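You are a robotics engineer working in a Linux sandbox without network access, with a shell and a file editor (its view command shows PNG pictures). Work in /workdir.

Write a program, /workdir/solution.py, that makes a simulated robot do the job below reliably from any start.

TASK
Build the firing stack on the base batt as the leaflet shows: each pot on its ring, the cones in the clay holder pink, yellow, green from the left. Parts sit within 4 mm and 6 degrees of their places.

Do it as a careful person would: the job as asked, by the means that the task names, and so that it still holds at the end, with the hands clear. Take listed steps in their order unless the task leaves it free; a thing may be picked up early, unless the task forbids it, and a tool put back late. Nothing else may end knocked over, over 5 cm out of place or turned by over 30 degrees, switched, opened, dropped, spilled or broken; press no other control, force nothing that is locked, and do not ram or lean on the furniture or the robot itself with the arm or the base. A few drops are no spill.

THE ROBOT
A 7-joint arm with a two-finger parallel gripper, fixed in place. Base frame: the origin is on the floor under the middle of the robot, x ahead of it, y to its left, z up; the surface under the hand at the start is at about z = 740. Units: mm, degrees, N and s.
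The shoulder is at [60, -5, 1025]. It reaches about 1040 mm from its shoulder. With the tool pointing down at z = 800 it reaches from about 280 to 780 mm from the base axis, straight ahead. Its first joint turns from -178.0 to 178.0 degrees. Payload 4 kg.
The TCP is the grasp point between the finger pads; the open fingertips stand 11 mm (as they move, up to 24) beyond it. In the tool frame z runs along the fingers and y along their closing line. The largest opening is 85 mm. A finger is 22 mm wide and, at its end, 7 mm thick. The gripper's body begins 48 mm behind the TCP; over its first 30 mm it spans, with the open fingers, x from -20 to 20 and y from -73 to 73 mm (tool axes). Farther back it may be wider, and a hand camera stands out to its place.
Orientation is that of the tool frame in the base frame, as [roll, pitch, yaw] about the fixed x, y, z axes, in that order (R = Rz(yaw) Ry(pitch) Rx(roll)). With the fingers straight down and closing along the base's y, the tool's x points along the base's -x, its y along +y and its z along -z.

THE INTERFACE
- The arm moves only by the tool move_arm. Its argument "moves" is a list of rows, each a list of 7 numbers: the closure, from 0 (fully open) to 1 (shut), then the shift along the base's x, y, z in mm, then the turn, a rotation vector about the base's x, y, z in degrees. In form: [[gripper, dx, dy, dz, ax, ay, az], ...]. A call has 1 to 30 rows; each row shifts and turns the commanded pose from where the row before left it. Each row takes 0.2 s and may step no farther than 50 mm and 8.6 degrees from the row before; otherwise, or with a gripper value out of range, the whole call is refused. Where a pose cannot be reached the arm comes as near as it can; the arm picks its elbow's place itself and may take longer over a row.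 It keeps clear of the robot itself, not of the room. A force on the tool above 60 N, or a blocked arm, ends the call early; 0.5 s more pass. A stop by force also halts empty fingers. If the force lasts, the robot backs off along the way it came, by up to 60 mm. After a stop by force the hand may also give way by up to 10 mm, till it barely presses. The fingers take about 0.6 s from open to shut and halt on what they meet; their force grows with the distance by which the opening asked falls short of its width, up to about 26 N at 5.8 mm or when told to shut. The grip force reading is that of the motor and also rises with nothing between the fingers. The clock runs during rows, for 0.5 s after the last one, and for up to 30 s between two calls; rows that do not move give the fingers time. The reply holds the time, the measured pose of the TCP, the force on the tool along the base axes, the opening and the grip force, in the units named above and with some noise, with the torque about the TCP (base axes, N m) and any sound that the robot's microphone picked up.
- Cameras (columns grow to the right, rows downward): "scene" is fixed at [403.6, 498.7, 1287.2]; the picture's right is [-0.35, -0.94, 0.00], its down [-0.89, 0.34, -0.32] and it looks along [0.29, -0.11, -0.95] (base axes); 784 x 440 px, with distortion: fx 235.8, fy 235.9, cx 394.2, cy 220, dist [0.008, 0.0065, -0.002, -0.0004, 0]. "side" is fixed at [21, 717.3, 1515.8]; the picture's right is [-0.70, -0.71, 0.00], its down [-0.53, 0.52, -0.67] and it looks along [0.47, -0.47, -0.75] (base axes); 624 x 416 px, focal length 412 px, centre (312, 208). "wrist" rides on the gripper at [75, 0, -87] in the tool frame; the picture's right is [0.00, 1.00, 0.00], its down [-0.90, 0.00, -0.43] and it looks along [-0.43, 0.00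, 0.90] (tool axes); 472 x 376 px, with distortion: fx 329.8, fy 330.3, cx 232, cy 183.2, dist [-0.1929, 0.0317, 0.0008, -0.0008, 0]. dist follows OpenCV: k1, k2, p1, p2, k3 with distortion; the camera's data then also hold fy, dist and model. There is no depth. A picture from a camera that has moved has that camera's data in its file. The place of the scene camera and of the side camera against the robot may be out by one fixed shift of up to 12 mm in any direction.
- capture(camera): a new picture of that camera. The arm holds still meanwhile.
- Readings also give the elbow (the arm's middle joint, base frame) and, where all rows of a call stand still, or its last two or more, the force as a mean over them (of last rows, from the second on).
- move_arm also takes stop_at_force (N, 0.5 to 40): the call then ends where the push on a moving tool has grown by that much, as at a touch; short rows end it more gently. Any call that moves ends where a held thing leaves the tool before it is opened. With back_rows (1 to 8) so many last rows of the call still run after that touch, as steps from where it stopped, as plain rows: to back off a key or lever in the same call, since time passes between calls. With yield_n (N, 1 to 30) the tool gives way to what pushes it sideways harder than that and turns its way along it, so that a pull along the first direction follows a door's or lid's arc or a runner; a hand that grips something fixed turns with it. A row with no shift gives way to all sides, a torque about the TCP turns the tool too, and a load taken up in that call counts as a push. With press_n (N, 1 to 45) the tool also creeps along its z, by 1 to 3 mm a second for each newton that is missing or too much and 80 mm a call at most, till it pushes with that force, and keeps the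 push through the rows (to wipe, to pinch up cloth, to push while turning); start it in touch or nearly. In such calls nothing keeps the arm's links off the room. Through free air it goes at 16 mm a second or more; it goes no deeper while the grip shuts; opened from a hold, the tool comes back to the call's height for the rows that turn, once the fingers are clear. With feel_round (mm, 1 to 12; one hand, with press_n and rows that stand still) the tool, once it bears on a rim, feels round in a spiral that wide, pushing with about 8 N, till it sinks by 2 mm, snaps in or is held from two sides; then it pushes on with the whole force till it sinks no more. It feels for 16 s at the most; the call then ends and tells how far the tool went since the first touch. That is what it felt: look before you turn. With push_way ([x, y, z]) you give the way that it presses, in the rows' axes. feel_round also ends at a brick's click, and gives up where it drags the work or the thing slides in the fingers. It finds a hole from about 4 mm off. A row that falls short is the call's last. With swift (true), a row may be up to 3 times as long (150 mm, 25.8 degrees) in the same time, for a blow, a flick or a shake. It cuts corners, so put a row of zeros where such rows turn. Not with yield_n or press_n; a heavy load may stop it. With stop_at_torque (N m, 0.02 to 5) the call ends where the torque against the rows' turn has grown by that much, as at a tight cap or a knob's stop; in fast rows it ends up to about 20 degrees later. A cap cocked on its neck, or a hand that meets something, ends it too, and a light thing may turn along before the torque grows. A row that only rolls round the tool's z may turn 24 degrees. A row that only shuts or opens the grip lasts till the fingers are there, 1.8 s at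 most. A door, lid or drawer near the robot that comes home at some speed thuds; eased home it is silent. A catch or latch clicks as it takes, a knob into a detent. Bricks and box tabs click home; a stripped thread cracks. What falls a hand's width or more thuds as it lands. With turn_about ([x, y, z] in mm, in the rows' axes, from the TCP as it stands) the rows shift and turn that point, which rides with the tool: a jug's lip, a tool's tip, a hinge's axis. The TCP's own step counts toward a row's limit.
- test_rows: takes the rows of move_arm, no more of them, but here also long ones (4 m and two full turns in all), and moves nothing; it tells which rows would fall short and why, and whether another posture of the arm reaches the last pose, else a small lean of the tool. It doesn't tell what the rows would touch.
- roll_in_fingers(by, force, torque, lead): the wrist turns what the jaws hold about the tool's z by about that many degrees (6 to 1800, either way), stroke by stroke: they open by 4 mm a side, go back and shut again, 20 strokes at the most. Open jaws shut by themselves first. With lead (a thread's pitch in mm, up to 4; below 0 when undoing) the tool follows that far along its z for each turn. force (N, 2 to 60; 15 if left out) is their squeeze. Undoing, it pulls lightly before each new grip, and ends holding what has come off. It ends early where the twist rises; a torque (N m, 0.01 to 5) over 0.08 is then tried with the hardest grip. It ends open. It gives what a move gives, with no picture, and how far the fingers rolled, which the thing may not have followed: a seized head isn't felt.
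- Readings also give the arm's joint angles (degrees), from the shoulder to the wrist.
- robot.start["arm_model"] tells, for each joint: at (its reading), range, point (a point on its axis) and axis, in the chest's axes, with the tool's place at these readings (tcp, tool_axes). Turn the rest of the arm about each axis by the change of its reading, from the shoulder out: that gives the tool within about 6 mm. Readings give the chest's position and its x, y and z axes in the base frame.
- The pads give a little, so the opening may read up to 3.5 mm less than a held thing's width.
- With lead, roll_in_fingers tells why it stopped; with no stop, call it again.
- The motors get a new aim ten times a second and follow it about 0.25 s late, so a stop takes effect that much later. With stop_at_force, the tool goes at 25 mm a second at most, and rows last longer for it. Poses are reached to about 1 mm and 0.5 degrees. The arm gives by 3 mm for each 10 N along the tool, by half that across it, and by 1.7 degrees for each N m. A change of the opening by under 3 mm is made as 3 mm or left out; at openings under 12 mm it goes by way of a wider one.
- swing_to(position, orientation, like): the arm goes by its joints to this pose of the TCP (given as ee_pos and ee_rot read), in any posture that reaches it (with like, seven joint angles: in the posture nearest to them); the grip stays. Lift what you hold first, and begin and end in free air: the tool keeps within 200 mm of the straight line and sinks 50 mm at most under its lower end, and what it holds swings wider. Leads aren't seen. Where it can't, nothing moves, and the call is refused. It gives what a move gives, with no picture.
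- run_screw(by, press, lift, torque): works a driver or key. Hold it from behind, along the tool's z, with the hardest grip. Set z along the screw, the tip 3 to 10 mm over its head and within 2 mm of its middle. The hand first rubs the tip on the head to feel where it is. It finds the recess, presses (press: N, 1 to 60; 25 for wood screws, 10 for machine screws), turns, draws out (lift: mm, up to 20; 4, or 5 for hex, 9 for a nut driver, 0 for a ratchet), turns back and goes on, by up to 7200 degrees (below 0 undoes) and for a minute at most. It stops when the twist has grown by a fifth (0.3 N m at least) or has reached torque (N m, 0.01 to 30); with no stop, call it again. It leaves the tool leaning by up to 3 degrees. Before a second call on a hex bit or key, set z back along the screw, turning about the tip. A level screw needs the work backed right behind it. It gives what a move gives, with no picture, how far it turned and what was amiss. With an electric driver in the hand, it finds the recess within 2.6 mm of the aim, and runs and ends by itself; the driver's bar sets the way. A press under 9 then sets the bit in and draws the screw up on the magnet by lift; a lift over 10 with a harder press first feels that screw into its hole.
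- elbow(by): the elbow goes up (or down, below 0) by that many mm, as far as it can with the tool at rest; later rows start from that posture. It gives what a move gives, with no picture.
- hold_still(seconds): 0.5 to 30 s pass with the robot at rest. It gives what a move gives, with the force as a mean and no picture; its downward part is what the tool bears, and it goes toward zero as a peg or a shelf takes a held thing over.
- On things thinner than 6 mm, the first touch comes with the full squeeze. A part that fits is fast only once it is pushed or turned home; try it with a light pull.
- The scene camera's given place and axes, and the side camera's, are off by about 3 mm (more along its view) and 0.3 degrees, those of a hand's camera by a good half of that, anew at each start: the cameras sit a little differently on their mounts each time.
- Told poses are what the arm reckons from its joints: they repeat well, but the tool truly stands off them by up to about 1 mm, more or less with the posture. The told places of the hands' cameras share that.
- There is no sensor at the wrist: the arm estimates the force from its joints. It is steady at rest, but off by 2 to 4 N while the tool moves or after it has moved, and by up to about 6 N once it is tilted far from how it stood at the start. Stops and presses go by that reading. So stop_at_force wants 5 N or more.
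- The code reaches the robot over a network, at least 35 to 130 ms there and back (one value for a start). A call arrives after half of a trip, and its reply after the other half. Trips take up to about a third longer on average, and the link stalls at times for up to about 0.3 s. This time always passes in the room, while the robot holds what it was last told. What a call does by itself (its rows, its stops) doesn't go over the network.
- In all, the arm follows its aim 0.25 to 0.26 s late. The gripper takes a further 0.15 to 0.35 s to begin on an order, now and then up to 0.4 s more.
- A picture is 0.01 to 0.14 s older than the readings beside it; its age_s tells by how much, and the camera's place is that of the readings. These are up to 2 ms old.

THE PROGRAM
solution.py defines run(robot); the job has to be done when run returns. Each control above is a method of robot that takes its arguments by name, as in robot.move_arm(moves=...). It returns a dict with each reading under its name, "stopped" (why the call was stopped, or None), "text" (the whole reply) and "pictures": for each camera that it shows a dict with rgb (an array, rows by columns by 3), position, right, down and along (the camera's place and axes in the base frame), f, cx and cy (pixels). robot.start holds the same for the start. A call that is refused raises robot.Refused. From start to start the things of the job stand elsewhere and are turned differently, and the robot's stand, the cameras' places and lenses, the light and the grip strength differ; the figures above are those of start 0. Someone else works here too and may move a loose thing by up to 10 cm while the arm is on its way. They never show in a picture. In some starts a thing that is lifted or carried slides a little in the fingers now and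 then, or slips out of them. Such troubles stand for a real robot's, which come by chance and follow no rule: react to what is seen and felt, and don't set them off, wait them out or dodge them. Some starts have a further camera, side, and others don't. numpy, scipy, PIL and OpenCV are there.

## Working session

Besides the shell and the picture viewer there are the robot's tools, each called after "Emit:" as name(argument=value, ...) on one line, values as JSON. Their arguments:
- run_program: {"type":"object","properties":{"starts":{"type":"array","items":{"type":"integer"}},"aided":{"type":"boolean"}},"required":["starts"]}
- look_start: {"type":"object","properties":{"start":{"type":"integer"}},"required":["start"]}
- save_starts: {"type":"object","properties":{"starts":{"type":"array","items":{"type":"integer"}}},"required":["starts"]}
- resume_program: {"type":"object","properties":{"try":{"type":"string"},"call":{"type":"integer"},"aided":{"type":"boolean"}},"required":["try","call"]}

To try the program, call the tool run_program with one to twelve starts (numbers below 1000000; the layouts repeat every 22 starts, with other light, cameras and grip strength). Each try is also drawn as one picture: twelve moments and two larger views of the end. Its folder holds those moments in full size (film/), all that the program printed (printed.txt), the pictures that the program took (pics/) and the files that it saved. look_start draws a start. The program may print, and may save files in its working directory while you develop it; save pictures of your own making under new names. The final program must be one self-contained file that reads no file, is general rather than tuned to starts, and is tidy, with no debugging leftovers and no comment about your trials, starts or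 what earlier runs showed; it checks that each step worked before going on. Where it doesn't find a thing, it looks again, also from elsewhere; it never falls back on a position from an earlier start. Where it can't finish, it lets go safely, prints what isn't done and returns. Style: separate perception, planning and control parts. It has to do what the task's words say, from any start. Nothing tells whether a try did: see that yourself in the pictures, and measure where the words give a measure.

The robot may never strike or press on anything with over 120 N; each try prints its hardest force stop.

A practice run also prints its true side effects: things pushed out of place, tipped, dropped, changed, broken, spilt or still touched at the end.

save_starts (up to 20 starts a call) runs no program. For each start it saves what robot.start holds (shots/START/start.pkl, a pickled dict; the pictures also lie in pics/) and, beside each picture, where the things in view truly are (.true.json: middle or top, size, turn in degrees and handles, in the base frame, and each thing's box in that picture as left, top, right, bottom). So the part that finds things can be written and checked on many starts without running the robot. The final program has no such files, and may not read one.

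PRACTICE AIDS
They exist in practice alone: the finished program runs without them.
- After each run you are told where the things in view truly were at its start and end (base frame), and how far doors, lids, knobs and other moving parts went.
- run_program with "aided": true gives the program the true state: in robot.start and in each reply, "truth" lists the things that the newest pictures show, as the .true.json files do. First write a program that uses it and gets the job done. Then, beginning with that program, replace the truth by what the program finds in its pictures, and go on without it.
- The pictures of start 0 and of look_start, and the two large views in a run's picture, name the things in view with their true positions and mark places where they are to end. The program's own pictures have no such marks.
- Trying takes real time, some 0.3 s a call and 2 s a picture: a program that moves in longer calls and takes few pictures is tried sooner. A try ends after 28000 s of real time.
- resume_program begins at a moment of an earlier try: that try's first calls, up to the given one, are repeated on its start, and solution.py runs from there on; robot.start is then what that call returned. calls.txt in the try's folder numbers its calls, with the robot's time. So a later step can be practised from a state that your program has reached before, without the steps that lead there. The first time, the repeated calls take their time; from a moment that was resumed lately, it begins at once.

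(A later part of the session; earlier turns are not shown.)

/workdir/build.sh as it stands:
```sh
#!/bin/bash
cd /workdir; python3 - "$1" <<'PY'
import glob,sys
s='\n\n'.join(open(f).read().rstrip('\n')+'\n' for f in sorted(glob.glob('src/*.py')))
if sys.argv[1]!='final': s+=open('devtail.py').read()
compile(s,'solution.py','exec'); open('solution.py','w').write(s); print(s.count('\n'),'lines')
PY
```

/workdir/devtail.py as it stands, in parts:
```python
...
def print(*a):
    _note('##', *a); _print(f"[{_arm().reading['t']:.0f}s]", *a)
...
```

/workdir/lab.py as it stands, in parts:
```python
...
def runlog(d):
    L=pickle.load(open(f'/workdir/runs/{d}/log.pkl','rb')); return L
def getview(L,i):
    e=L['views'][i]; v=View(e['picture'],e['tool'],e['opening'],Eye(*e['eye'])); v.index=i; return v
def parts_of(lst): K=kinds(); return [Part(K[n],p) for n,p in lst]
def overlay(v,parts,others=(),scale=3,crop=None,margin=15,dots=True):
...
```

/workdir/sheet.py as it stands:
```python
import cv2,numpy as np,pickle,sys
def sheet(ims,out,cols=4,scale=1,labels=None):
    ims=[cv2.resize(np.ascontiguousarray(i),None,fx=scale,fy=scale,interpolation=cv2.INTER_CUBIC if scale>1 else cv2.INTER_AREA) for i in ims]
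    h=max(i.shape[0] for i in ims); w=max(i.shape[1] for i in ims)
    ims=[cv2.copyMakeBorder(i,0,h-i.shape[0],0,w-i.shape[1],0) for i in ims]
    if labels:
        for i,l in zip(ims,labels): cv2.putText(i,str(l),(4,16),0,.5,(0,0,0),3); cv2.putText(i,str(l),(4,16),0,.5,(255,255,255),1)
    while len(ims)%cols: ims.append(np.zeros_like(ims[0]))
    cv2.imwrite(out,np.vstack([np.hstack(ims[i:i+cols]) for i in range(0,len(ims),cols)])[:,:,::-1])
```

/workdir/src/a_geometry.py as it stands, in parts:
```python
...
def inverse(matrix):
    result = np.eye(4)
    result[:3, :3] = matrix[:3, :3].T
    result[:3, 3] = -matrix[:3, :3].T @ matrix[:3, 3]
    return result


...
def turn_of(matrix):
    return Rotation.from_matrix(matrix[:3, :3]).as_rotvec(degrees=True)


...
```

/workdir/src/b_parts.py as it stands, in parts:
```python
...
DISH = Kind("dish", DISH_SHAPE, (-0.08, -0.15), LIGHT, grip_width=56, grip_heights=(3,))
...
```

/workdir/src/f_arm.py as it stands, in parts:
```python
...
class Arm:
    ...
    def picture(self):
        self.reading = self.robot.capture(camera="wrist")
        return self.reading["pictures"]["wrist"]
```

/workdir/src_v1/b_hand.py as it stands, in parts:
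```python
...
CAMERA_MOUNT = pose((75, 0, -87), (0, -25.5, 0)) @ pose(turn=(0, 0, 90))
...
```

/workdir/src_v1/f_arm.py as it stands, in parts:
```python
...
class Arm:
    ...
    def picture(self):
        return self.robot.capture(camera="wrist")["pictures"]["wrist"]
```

```bash
cd /workdir && python3 - <<'E'
import re
s=open('src/f_arm.py').read()
s=s.replace('''        self.reading = self.robot.capture(camera="wrist")
        return self.reading["pictures"]["wrist"]''','''        return self.robot.capture(camera="wrist")["pictures"]["wrist"]''')
open('src/f_arm.py','w').write(s)
E
cat > t12.py <<'E'
from lab import *
for d in ['012_start2','012_start5','012_start7']:
    L=runlog(d); R=[]
    for v in L['views']:
        p=v['picture']; C=np.eye(4); C[:3,:3]=np.c_[p['right'],p['down'],p['along']]; C[:3,3]=p['position']
        M=inverse(v['tool'])@C; R.append([*M[:3,3],*turn_of(inverse(CAMERA_MOUNT)@M)])
    R=np.array(R); m=np.median(R,0); print(d,m,np.std(R,0),np.abs(R-m).max(0))
E
python3 t12.py; ./build.sh
```

```text
012_start2 [ 75.43   0.5  -86.86  -0.01   0.01   0.05] [0.42 0.38 0.22 0.04 0.04 0.03] [1.24 1.35 0.7  0.13 0.12 0.07]
012_start5 [ 75.57  -0.16 -86.85   0.08   0.05   0.01] [0.39 0.45 0.17 0.06 0.06 0.04] [1.17 1.12 0.49 0.2  0.15 0.09]
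012_start7 [ 74.55  -0.57 -86.77  -0.04   0.07  -0.04] [0.52 0.55 0.16 0.06 0.05 0.04] [1.44 1.51 0.54 0.15 0.18 0.1 ]
1688 lines
```

```bash
cd /workdir && cat > t12.py <<'E'
from lab import *
for d in ['012_start2','012_start5','012_start7']:
    L=runlog(d); A=[];b=[]
    for v in L['views']:
        p=v['picture']; A.append(np.c_[v['tool'][:3,:3],np.eye(3)]); b.append(p['position']-v['tool'][:3,3])
    x=np.linalg.lstsq(np.vstack(A),np.concatenate(b),rcond=None)[0]; r=np.array(b)-np.array(A)@x
    print(d,x,r.std(0),np.abs(r).max(0))
    if d=='012_start2':
        for i in range(20,50): print(i,L['views'][i].get('by'),r[i],L['views'][i]['tool'][:3,3].round(0))
E
python3 t12.py
```

```text
012_start2 [ 75.12  -0.02 -87.33   0.06  -0.73  -0.45] [0.18 0.17 0.2 ] [0.56 0.5  0.68]
20 sight [ 0.21  0.06 -0.09] [ 533. -264.  788.]
21 build [ 0.16 -0.08 -0.07] [ 560. -242.  839.]
22 approach [ 0.15  0.34 -0.18] [ 737. -395.  844.]
23 take [ 0.15 -0.21  0.15] [ 753. -425.  789.]
24 sight [0.28 0.38 0.03] [ 542. -250.  848.]
25 sight [ 0.14 -0.1   0.23] [ 540. -249.  824.]
26 build [-0.1  -0.1   0.04] [ 507. -254.  865.]
27 approach [-0.34  0.05  0.31] [ 712. -257.  851.]
28 take [-0.07 -0.05  0.01] [ 724. -256.  789.]
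29 sight [ 0.03  0.19 -0.18] [ 521. -270.  848.]
30 sight [ 0.05  0.14 -0.2 ] [ 522. -271.  824.]
31 build [ 0.35 -0.36  0.1 ] [ 517. -282.  874.]
32 approach [-0.06  0.1   0.11] [ 778. -348.  849.]
33 take [ 0.2  -0.03  0.01] [ 797. -359.  788.]
34 sight [-0.23 -0.11  0.11] [ 497. -290.  846.]
35 sight [ 0.02 -0.17  0.21] [ 498. -291.  823.]
36 build [ 0.06  0.07 -0.39] [ 487. -314.  870.]
37 approach [-0.04 -0.14  0.19] [ 624. -111.  838.]
38 take [-0.21  0.26  0.12] [ 624. -113.  774.]
39 sight [-0.26  0.21  0.04] [ 623. -287.  817.]
40 sight [ 0.04 -0.29  0.14] [ 621. -287.  794.]
41 build [-0.1  -0.06 -0.05] [ 622. -286.  856.]
42 approach [ 0.56  0.04 -0.15] [ 285. -611.  848.]
43 take [-0.   -0.07  0.09] [ 284. -610.  784.]
44 sight [-0.05  0.26 -0.02] [ 517. -368.  827.]
45 sight [-0.29  0.24  0.18] [ 518. -368.  804.]
46 build [ 0.04 -0.25 -0.35] [ 518. -368.  865.]
47 approach [0.07 0.15 0.15] [686. -57. 842.]
48 take [ 0.02  0.05 -0.48] [685. -58. 778.]
49 sight [ 0.1   0.07 -0.11] [ 622. -287.  865.]
012_start5 [ 75.09   0.   -87.42   0.36  -0.61  -0.53] [0.14 0.16 0.15] [0.43 0.38 0.39]
012_start7 [ 75.08   0.01 -87.33  -0.33   0.9   -0.57] [0.19 0.16 0.14] [0.59 0.42 0.55]
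```

Emit:
run_program(starts=[0,8], aided=true)

```text
start 0: the program ran to its end; ended at 639 s after 437 calls; force stops 0; side effects: none; picture: runs/014_start0/film.png
truly, at the start (base frame, mm): base batt middle [454.0, 137.0, 752.0], turned -179.0 degrees; tall kiln prop middle [385.0, 250.0, 787.0], turned 96.0 degrees; tall kiln prop middle [399.0, 419.0, 787.0], turned 133.0 degrees; tall kiln prop middle [331.0, 327.0, 787.0], turned 175.0 degrees; short kiln prop middle [683.0, 128.0, 773.0], turned -43.0 degrees; short kiln prop middle [369.0, -25.0, 773.0], turned -177.0 degrees; short kiln prop middle [297.0, -84.0, 773.0], turned -41.0 degrees; slotted shelf middle [534.0, 516.0, 762.0], turned -86.0 degrees; slotted shelf middle [565.0, -55.0, 762.0], turned -90.0 degrees; cone holder middle [598.0, 121.0, 747.0], turned -87.0 degrees; firing cone middle [654.0, 77.0, 769.0], turned -97.0 degrees; firing cone middle [565.0, 361.0, 769.0], turned -67.0 degrees; firing cone middle [706.0, 244.0, 769.0], turned 117.0 degrees; salt jar middle [451.0, 286.0, 761.0], turned -160.0 degrees; salt jar lid middle [326.0, 456.0, 753.0], turned -148.0 degrees; bud vase middle [406.0, -101.0, 773.0], turned 12.0 degrees
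truly, at the end (base frame, mm): base batt middle [455.0, 137.0, 752.0], turned -179.0 degrees; tall kiln prop middle [371.0, 193.0, 803.0], turned 96.0 degrees; tall kiln prop middle [537.0, 195.0, 803.0], turned 104.0 degrees; tall kiln prop middle [455.0, 79.0, 803.0], turned 132.0 degrees; short kiln prop middle [372.0, 192.0, 875.0], turned -28.0 degrees; short kiln prop middle [537.0, 195.0, 875.0], turned -146.0 degrees; short kiln prop middle [455.0, 79.0, 875.0], turned -40.0 degrees; slotted shelf middle [455.0, 136.0, 896.0], turned -179.0 degrees; slotted shelf middle [455.0, 138.0, 838.0], turned -179.0 degrees; cone holder middle [454.0, 186.0, 763.0], turned -179.0 degrees; firing cone middle [486.0, 191.0, 790.0], turned -59.0 degrees; firing cone middle [456.0, 190.0, 790.0], turned -59.0 degrees; firing cone middle [425.0, 186.0, 790.0], turned -179.0 degrees; salt jar middle [521.0, 114.0, 777.0], turned 170.0 degrees; salt jar lid middle [521.0, 114.0, 804.0], turned 168.0 degrees; bud vase middle [389.0, 112.0, 789.0], turned 43.0 degrees
[444s] dish: the dish does not sit right
[638s] The stack is built.

start 8: the program ran to its end; ended at 505 s after 349 calls; force stops 0; side effects: none; picture: runs/014_start8/film.png
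truly, at the start (base frame, mm): base batt middle [479.0, -242.0, 752.0], turned -138.0 degrees; tall kiln prop middle [814.0, 105.0, 787.0], turned -153.0 degrees; tall kiln prop middle [426.0, -86.0, 787.0], turned -92.0 degrees; tall kiln prop middle [554.0, 14.0, 787.0], turned 51.0 degrees; short kiln prop middle [391.0, -138.0, 773.0], turned 83.0 degrees; short kiln prop middle [368.0, -329.0, 773.0], turned 134.0 degrees; short kiln prop middle [332.0, -190.0, 773.0], turned -47.0 degrees; slotted shelf middle [774.0, -86.0, 762.0], turned -134.0 degrees; slotted shelf middle [413.0, -511.0, 762.0], turned -124.0 degrees; cone holder middle [584.0, -411.0, 747.0], turned 64.0 degrees; firing cone middle [525.0, -357.0, 769.0], turned -26.0 degrees; firing cone middle [715.0, -218.0, 769.0], turned -112.0 degrees; firing cone middle [801.0, -218.0, 769.0], turned -43.0 degrees; salt jar middle [684.0, 66.0, 761.0], turned -174.0 degrees; salt jar lid middle [489.0, -33.0, 753.0], turned 30.0 degrees; bud vase middle [197.0, -430.0, 773.0], turned 84.0 degrees
truly, at the end (base frame, mm): base batt middle [479.0, -242.0, 752.0], turned -138.0 degrees; tall kiln prop middle [503.0, -144.0, 803.0], turned -171.0 degrees; tall kiln prop middle [517.0, -285.0, 803.0], turned -109.0 degrees; tall kiln prop middle [379.0, -254.0, 803.0], turned 2.0 degrees; short kiln prop middle [379.0, -255.0, 875.0], turned 68.0 degrees; short kiln prop middle [503.0, -144.0, 875.0], turned 146.0 degrees; short kiln prop middle [517.0, -285.0, 875.0], turned -51.0 degrees; slotted shelf middle [479.0, -243.0, 896.0], turned -138.0 degrees; slotted shelf middle [480.0, -243.0, 838.0], turned -139.0 degrees; cone holder middle [447.0, -205.0, 763.0], turned -138.0 degrees; firing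 cone middle [467.0, -180.0, 790.0], turned -18.0 degrees; firing cone middle [445.0, -205.0, 790.0], turned -138.0 degrees; firing cone middle [424.0, -225.0, 790.0], turned -139.0 degrees; salt jar middle [544.0, -216.0, 777.0], turned 153.0 degrees; salt jar lid middle [544.0, -216.0, 804.0], turned 12.0 degrees; bud vase middle [446.0, -304.0, 789.0], turned 111.0 degrees
[505s] The stack is built.
```

```bash
cd /workdir && python3 ev.py 014; awk '$1>395 && $1<520' runs/014_start0/notes.txt | cut -c1-190; grep -E "STOPOVER|stopover|set_aside|cpu" runs/014_start8/notes.txt | cut -c1-200
```

```text
014_start0 15 shortprop1[-1.   0.6  0. ] tallprop2[ 1. -0.  0.] shortprop2[ 1. -0.  0.] yaw 0.0 tilt 0.0
014_start8 15 slottshel0[-0.1  1.4  0. ] tallprop1[-0.7 -1.   0. ] conehold0[-1.   0.3  0. ] yaw 1.0 tilt 0.0
 395.2 v118   track take shelf ok s0.77 d (0.1 -0.0 -0.0) (0.1 0.2 -0.0)
 396.9 v118 take shelf w 20.1 cost 0.3 lean 0 polar (-6 509 808 186) q (-19 45 -22 91 20 48 -10) 
 401.4 v119   track sight shelf ok s0.76 d (-0.0 0.1 -0.3) (-0.0 0.2 0.0)
 401.4 v119   stack ok s0.68 d (-0.1 0.1 -0.1) (0.1 0.0 0.2)
 403.1 v120   track sight shelf ok s0.75 d (0.0 -0.0 0.0) (0.0 -0.0 0.0)
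 403.1 v120   stack ok s0.74 d (0.1 0.1 -0.0) (0.0 -0.0 -0.1)
 407.1 v120   move STOP stopped in row 16: the force on the tool changed left (-0.1 -0.7 -7.4) F (0.9 -0.7 -1.9) w 20.1 
 407.1 v121   track sight shelf ok s0.69 d (0.0 0.1 -0.1) (0.2 0.1 0.0)
 407.1 v121   stack ok s0.79 d (0.1 -0.2 0.2) (-0.0 0.0 -0.1)
 407.1 v121 seat True 
 410.1 v122   stack ok s0.68 d (-0.2 -0.2 0.1) (-0.0 -0.0 -0.0)
 410.1 v122   track sits_right shelf ok s0.78 d (0.3 0.1 0.1) (-0.0 -0.2 -0.1)
 410.1 v122 sits_right True lower shelf (-0.6 -1.3 1.0)(-0.5 0.0 0.1) 
 418.6 v124   stack ok s0.74 d (0.2 -0.3 -0.1) (-0.0 -0.0 0.0)
 418.6 v124   track sits_right shelf ok s0.85 d (0.0 -0.1 0.1) (-0.2 0.0 -0.0)
 418.6 v124 sits_right True lower shelf (-0.6 -1.3 1.1)(-0.3 0.0 0.1) 
 418.6 v124 inspect open 7 
 423.4 v125   track approach dish ok s0.83 d (0.1 -1.0 0.3) (-0.0 -0.0 -0.1)
 427.3 v126   track take dish ok s0.86 d (0.6 -0.5 0.5) (-0.0 0.0 -0.1)
 429.4 v127   track take dish ok s0.87 d (-0.3 -0.1 0.1) (-0.1 0.5 -0.0)
 431.1 v127 take dish w 55.5 cost 2.3 lean 0 polar (67 636 792 218) q (50 65 -43 59 41 69 16) 
 436.2 v128   track sight dish ok s0.84 d (0.1 0.2 0.3) (0.2 -0.1 -0.0)
 436.2 v128   stack ok s0.64 d (0.4 -0.7 0.2) (-0.0 -0.1 -0.2)
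 438.2 v129   track sight dish ok s0.86 d (0.0 0.1 0.1) (0.1 0.0 0.0)
 438.2 v129   stack ok s0.65 d (-0.0 0.3 0.1) (-0.0 -0.0 -0.0)
 440.6 v129   move STOP stopped in row 8: the force on the tool changed  left (-0.2 0.1 -7.0) F (0.3 1.0 0.0) w 55.5 
 440.6 v130   track sight dish ok s0.82 d (0.0 0.0 0.0) (-0.0 -0.0 -0.0)
 440.6 v130   stack ok s0.67 d (-0.1 0.1 0.2) (-0.0 -0.0 0.0)
 440.6 v130 seat True 
 443.8 v131   stack ok s0.75 d (-0.2 0.3 -0.0) (0.0 0.2 0.0)
 443.8 v131   track sits_right dish ok s0.86 d (-3.8 2.6 0.3) (0.2 0.1 0.0)
 443.8 v131 sits_right False dish (-4.1 -1.0 1.3)(0.2 -0.0 0.0) 
 443.8 v131 ## dish: the dish does not sit right
 452.2 v133   stack ok s0.74 d (-0.1 0.0 -0.6) (-0.0 -0.1 0.2)
 452.2 v133   track sits_right shelf ok s0.83 d (0.0 -0.0 0.0) (-0.0 -0.0 0.0)
 452.2 v133 sits_right True lower shelf (-0.6 -1.5 0.8)(-0.2 0.1 0.2) 
 452.2 v133 inspect open 7 
 457.0 v134   track approach dish ok s0.88 d (0.1 -0.0 -0.1) (0.0 -0.0 -0.3)
 460.9 v135   track take dish ok s0.83 d (-0.2 -0.2 -0.2) (-0.0 0.0 0.2)
 462.9 v136   track take dish ok s0.85 d (-0.2 -0.1 -0.0) (-0.0 0.2 0.0)
 464.7 v136 take dish w 55.1 cost 2.3 lean 0 polar (14 473 895 182) q (-5 34 -29 94 19 56 -14) 
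 465.7 v137   track sight dish ok s0.79 d (-0.0 -0.0 -0.1) (-0.1 0.0 0.0)
 465.7 v137   stack ok s0.70 d (-0.3 -0.3 0.1) (-0.1 0.0 -0.0)
 467.5 v138   track sight dish ok s0.84 d (-0.0 0.0 -0.0) (0.0 0.1 0.0)
 467.5 v138   stack ok s0.62 d (0.0 -0.1 0.2) (-0.0 0.0 0.0)
 469.9 v138   move STOP stopped in row 7: the force on the tool changed  left (-0.3 0.2 -7.0) F (-0.3 -0.5 -0.8) w 55.1 
 469.9 v139   track sight dish ok s0.85 d (-0.0 0.0 0.0) (0.0 0.1 0.0)
 469.9 v139   stack ok s0.65 d (-0.1 -0.1 0.2) (0.0 0.1 -0.0)
 469.9 v139 seat True 
 473.2 v140   stack ok s0.73 d (0.3 0.2 -0.1) (-0.0 -0.0 -0.1)
 473.2 v140   track locate shelf ok s0.80 d (-0.1 -0.0 0.0) (-0.0 0.0 0.0)
 473.2 v140   track sits_right dish ok s0.88 d (0.3 0.2 0.1) (0.0 -0.3 -0.0)
 473.2 v140 sits_right True dish (0.3 0.2 1.1)(0.2 -0.1 0.0) 
 477.3 v141   track approach cup ok s0.86 d (-0.0 0.1 0.2) (0.0 0.0 -0.0)
 481.2 v142   track take cup ok s0.70 d (0.1 -0.5 0.0) (0.0 -0.0 0.0)
 483.2 v143   track take cup ok s0.56 d (0.2 -0.0 0.0) (-0.0 -0.1 -0.0)
 485.0 v143 take cup w 45.2 cost 0.0 lean 0 polar (-21 581 802 185) q (-29 52 -17 75 16 56 -6) 
 489.3 v144   track sight cup ok s0.80 d (0.0 0.1 0.2) (0.0 0.1 -0.0)
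 489.3 v144   stack ok s0.69 d (0.0 0.1 -0.0) (0.1 -0.0 -0.1)
 491.3 v145   track sight cup ok s0.61 d (0.0 0.1 0.0) (0.1 0.0 0.0)
 491.3 v145   stack ok s0.61 d (0.4 0.2 -0.2) (0.0 -0.0 0.1)
 493.7 v145   move STOP stopped in row 8: the force on the tool changed  left (0.1 -0.5 -6.4) F (0.4 0.5 -0.6) w 45.2 
 493.7 v146   track sight cup ok s0.58 d (-0.0 0.0 0.0) (0.0 0.0 0.0)
 493.7 v146   stack ok s0.61 d (-0.3 0.3 -0.0) (0.1 -0.0 -0.0)
 493.7 v146 seat True 
 496.9 v147   stack ok s0.74 d (0.4 -0.5 0.1) (-0.0 -0.0 -0.0)
 496.9 v147   track sits_right cup ok s0.83 d (0.3 -0.5 0.0) (-0.2 -0.0 -0.0)
 496.9 v147 sits_right True cup (0.5 0.0 0.4)(-0.1 -0.1 -0.0) 
 501.0 v148   track approach bowl ok s0.92 d (0.2 0.5 0.2) (0.0 0.0 -0.1)
 504.9 v149   track take bowl ok s0.89 d (-0.3 0.0 0.2) (0.0 -0.0 -0.0)
 506.9 v150   track take bowl ok s0.87 d (0.1 -0.3 0.0) (0.0 -0.1 -0.0)
 508.7 v150 take bowl w 54.7 cost 0.0 lean 0 polar (-29 399 804 179) q (-38 34 -12 114 12 34 -12) 
 512.8 v151   track sight bowl ok s0.74 d (-0.0 0.1 0.0) (0.2 -0.0 0.0)
 512.8 v151   stack ok s0.68 d (-0.5 -0.0 0.1) (-0.0 0.1 0.0)
 514.8 v152   track sight bowl ok s0.78 d (0.1 0.0 0.0) (0.0 -0.1 -0.0)
 514.8 v152   stack ok s0.65 d (-0.2 0.1 -0.2) (-0.0 0.0 -0.0)
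 517.9 v152   move STOP stopped in row 11: the force on the tool changed left (0.1 -0.2 -6.5) F (-0.7 -1.3 -0.2) w 54.7 
 517.9 v153   track sight bowl ok s0.76 d (-0.0 -0.0 0.0) (-0.1 0.1 0.0)
 517.9 v153   stack ok s0.63 d (0.0 -0.1 -0.2) (-0.0 -0.0 0.0)
 517.9 v153   track locate dish ok s0.46 d (0.0 0.1 0.0) (0.0 -0.0 -0.0)
 517.9 v153 seat True 
  49.0 v14  survey 20 table 739.3 zoom 0.9936 lacking [] spots 308 [14s cpu]
```

View /workdir/runs/014_start0/film.png

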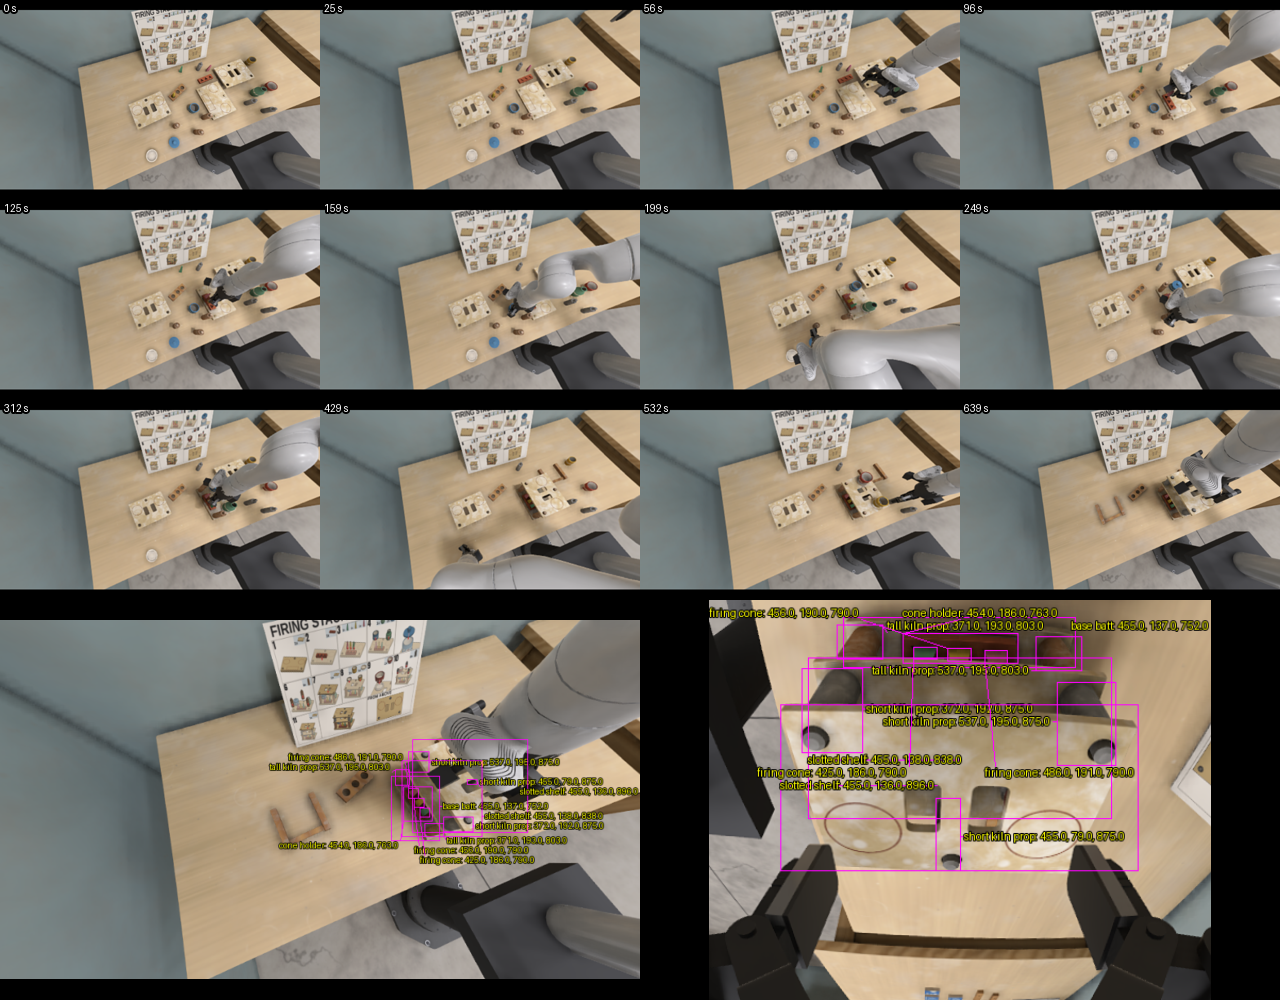

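```bash
cd /workdir && cat > t13.py <<'E'
from lab import *
L=runlog('014_start0')
for m in L['moves']:
    r=m['reading']
    if 436<r['t']<445: print(r['t'],m['n'],m['ok'],r['ee_pos'],r['ee_rot'],r['ft_force'],r['width'],r['gripper_force'],'target',m['target'][:3,3])
v=L['views'][130]; print(v['tool'][:3,:3].T@np.array([-3.8,2.6,0]))
ims=[]
for i in (129,130,131):
    v=getview(L,i); P=parts_of(L['views'][i]['parts']); d=[p for p in P if p.kind is DISH]
    ims.append(overlay(v,d,P,scale=2,crop=(130,110,430,400)))
cv2.imwrite('v/a.png',np.hstack(ims)[...,::-1])
E
python3 t13.py
```

```text
436.2 22 True [521.7, 115.4, 892.6] [179.6, -0.1, 61.3] [-0.3, -0.1, -1.3] 55.5 25.3 target [521.61 115.13 892.29]
438.2 6 True [521.6, 114.4, 868.2] [179.2, -0.1, 61.2] [0.5, 1.0, -0.7] 55.5 26.0 target [521.64 114.13 868.34]
440.6 10 False [521.7, 114.3, 865.4] [179.2, -0.1, 61.2] [0.3, 1.0, 0.0] 55.5 25.7 target [521.53 114.4  858.45]
442.0 1 True [521.7, 114.3, 865.4] [179.2, -0.1, 61.2] [0.1, 0.8, -0.7] 65.0 0.0 target [521.7 114.3 865.4]
443.8 6 True [521.1, 114.7, 930.6] [179.2, -0.2, 61.2] [-0.9, -0.1, -0.9] 65.0 0.0 target [520.85 114.64 930.39]
444.9 1 True [520.9, 114.6, 930.4] [179.2, -0.1, 61.3] [-0.9, -0.2, -0.9] 65.0 0.0 target [520.93 114.66 930.46]
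[ 0.45 -4.58 -0.06]
```

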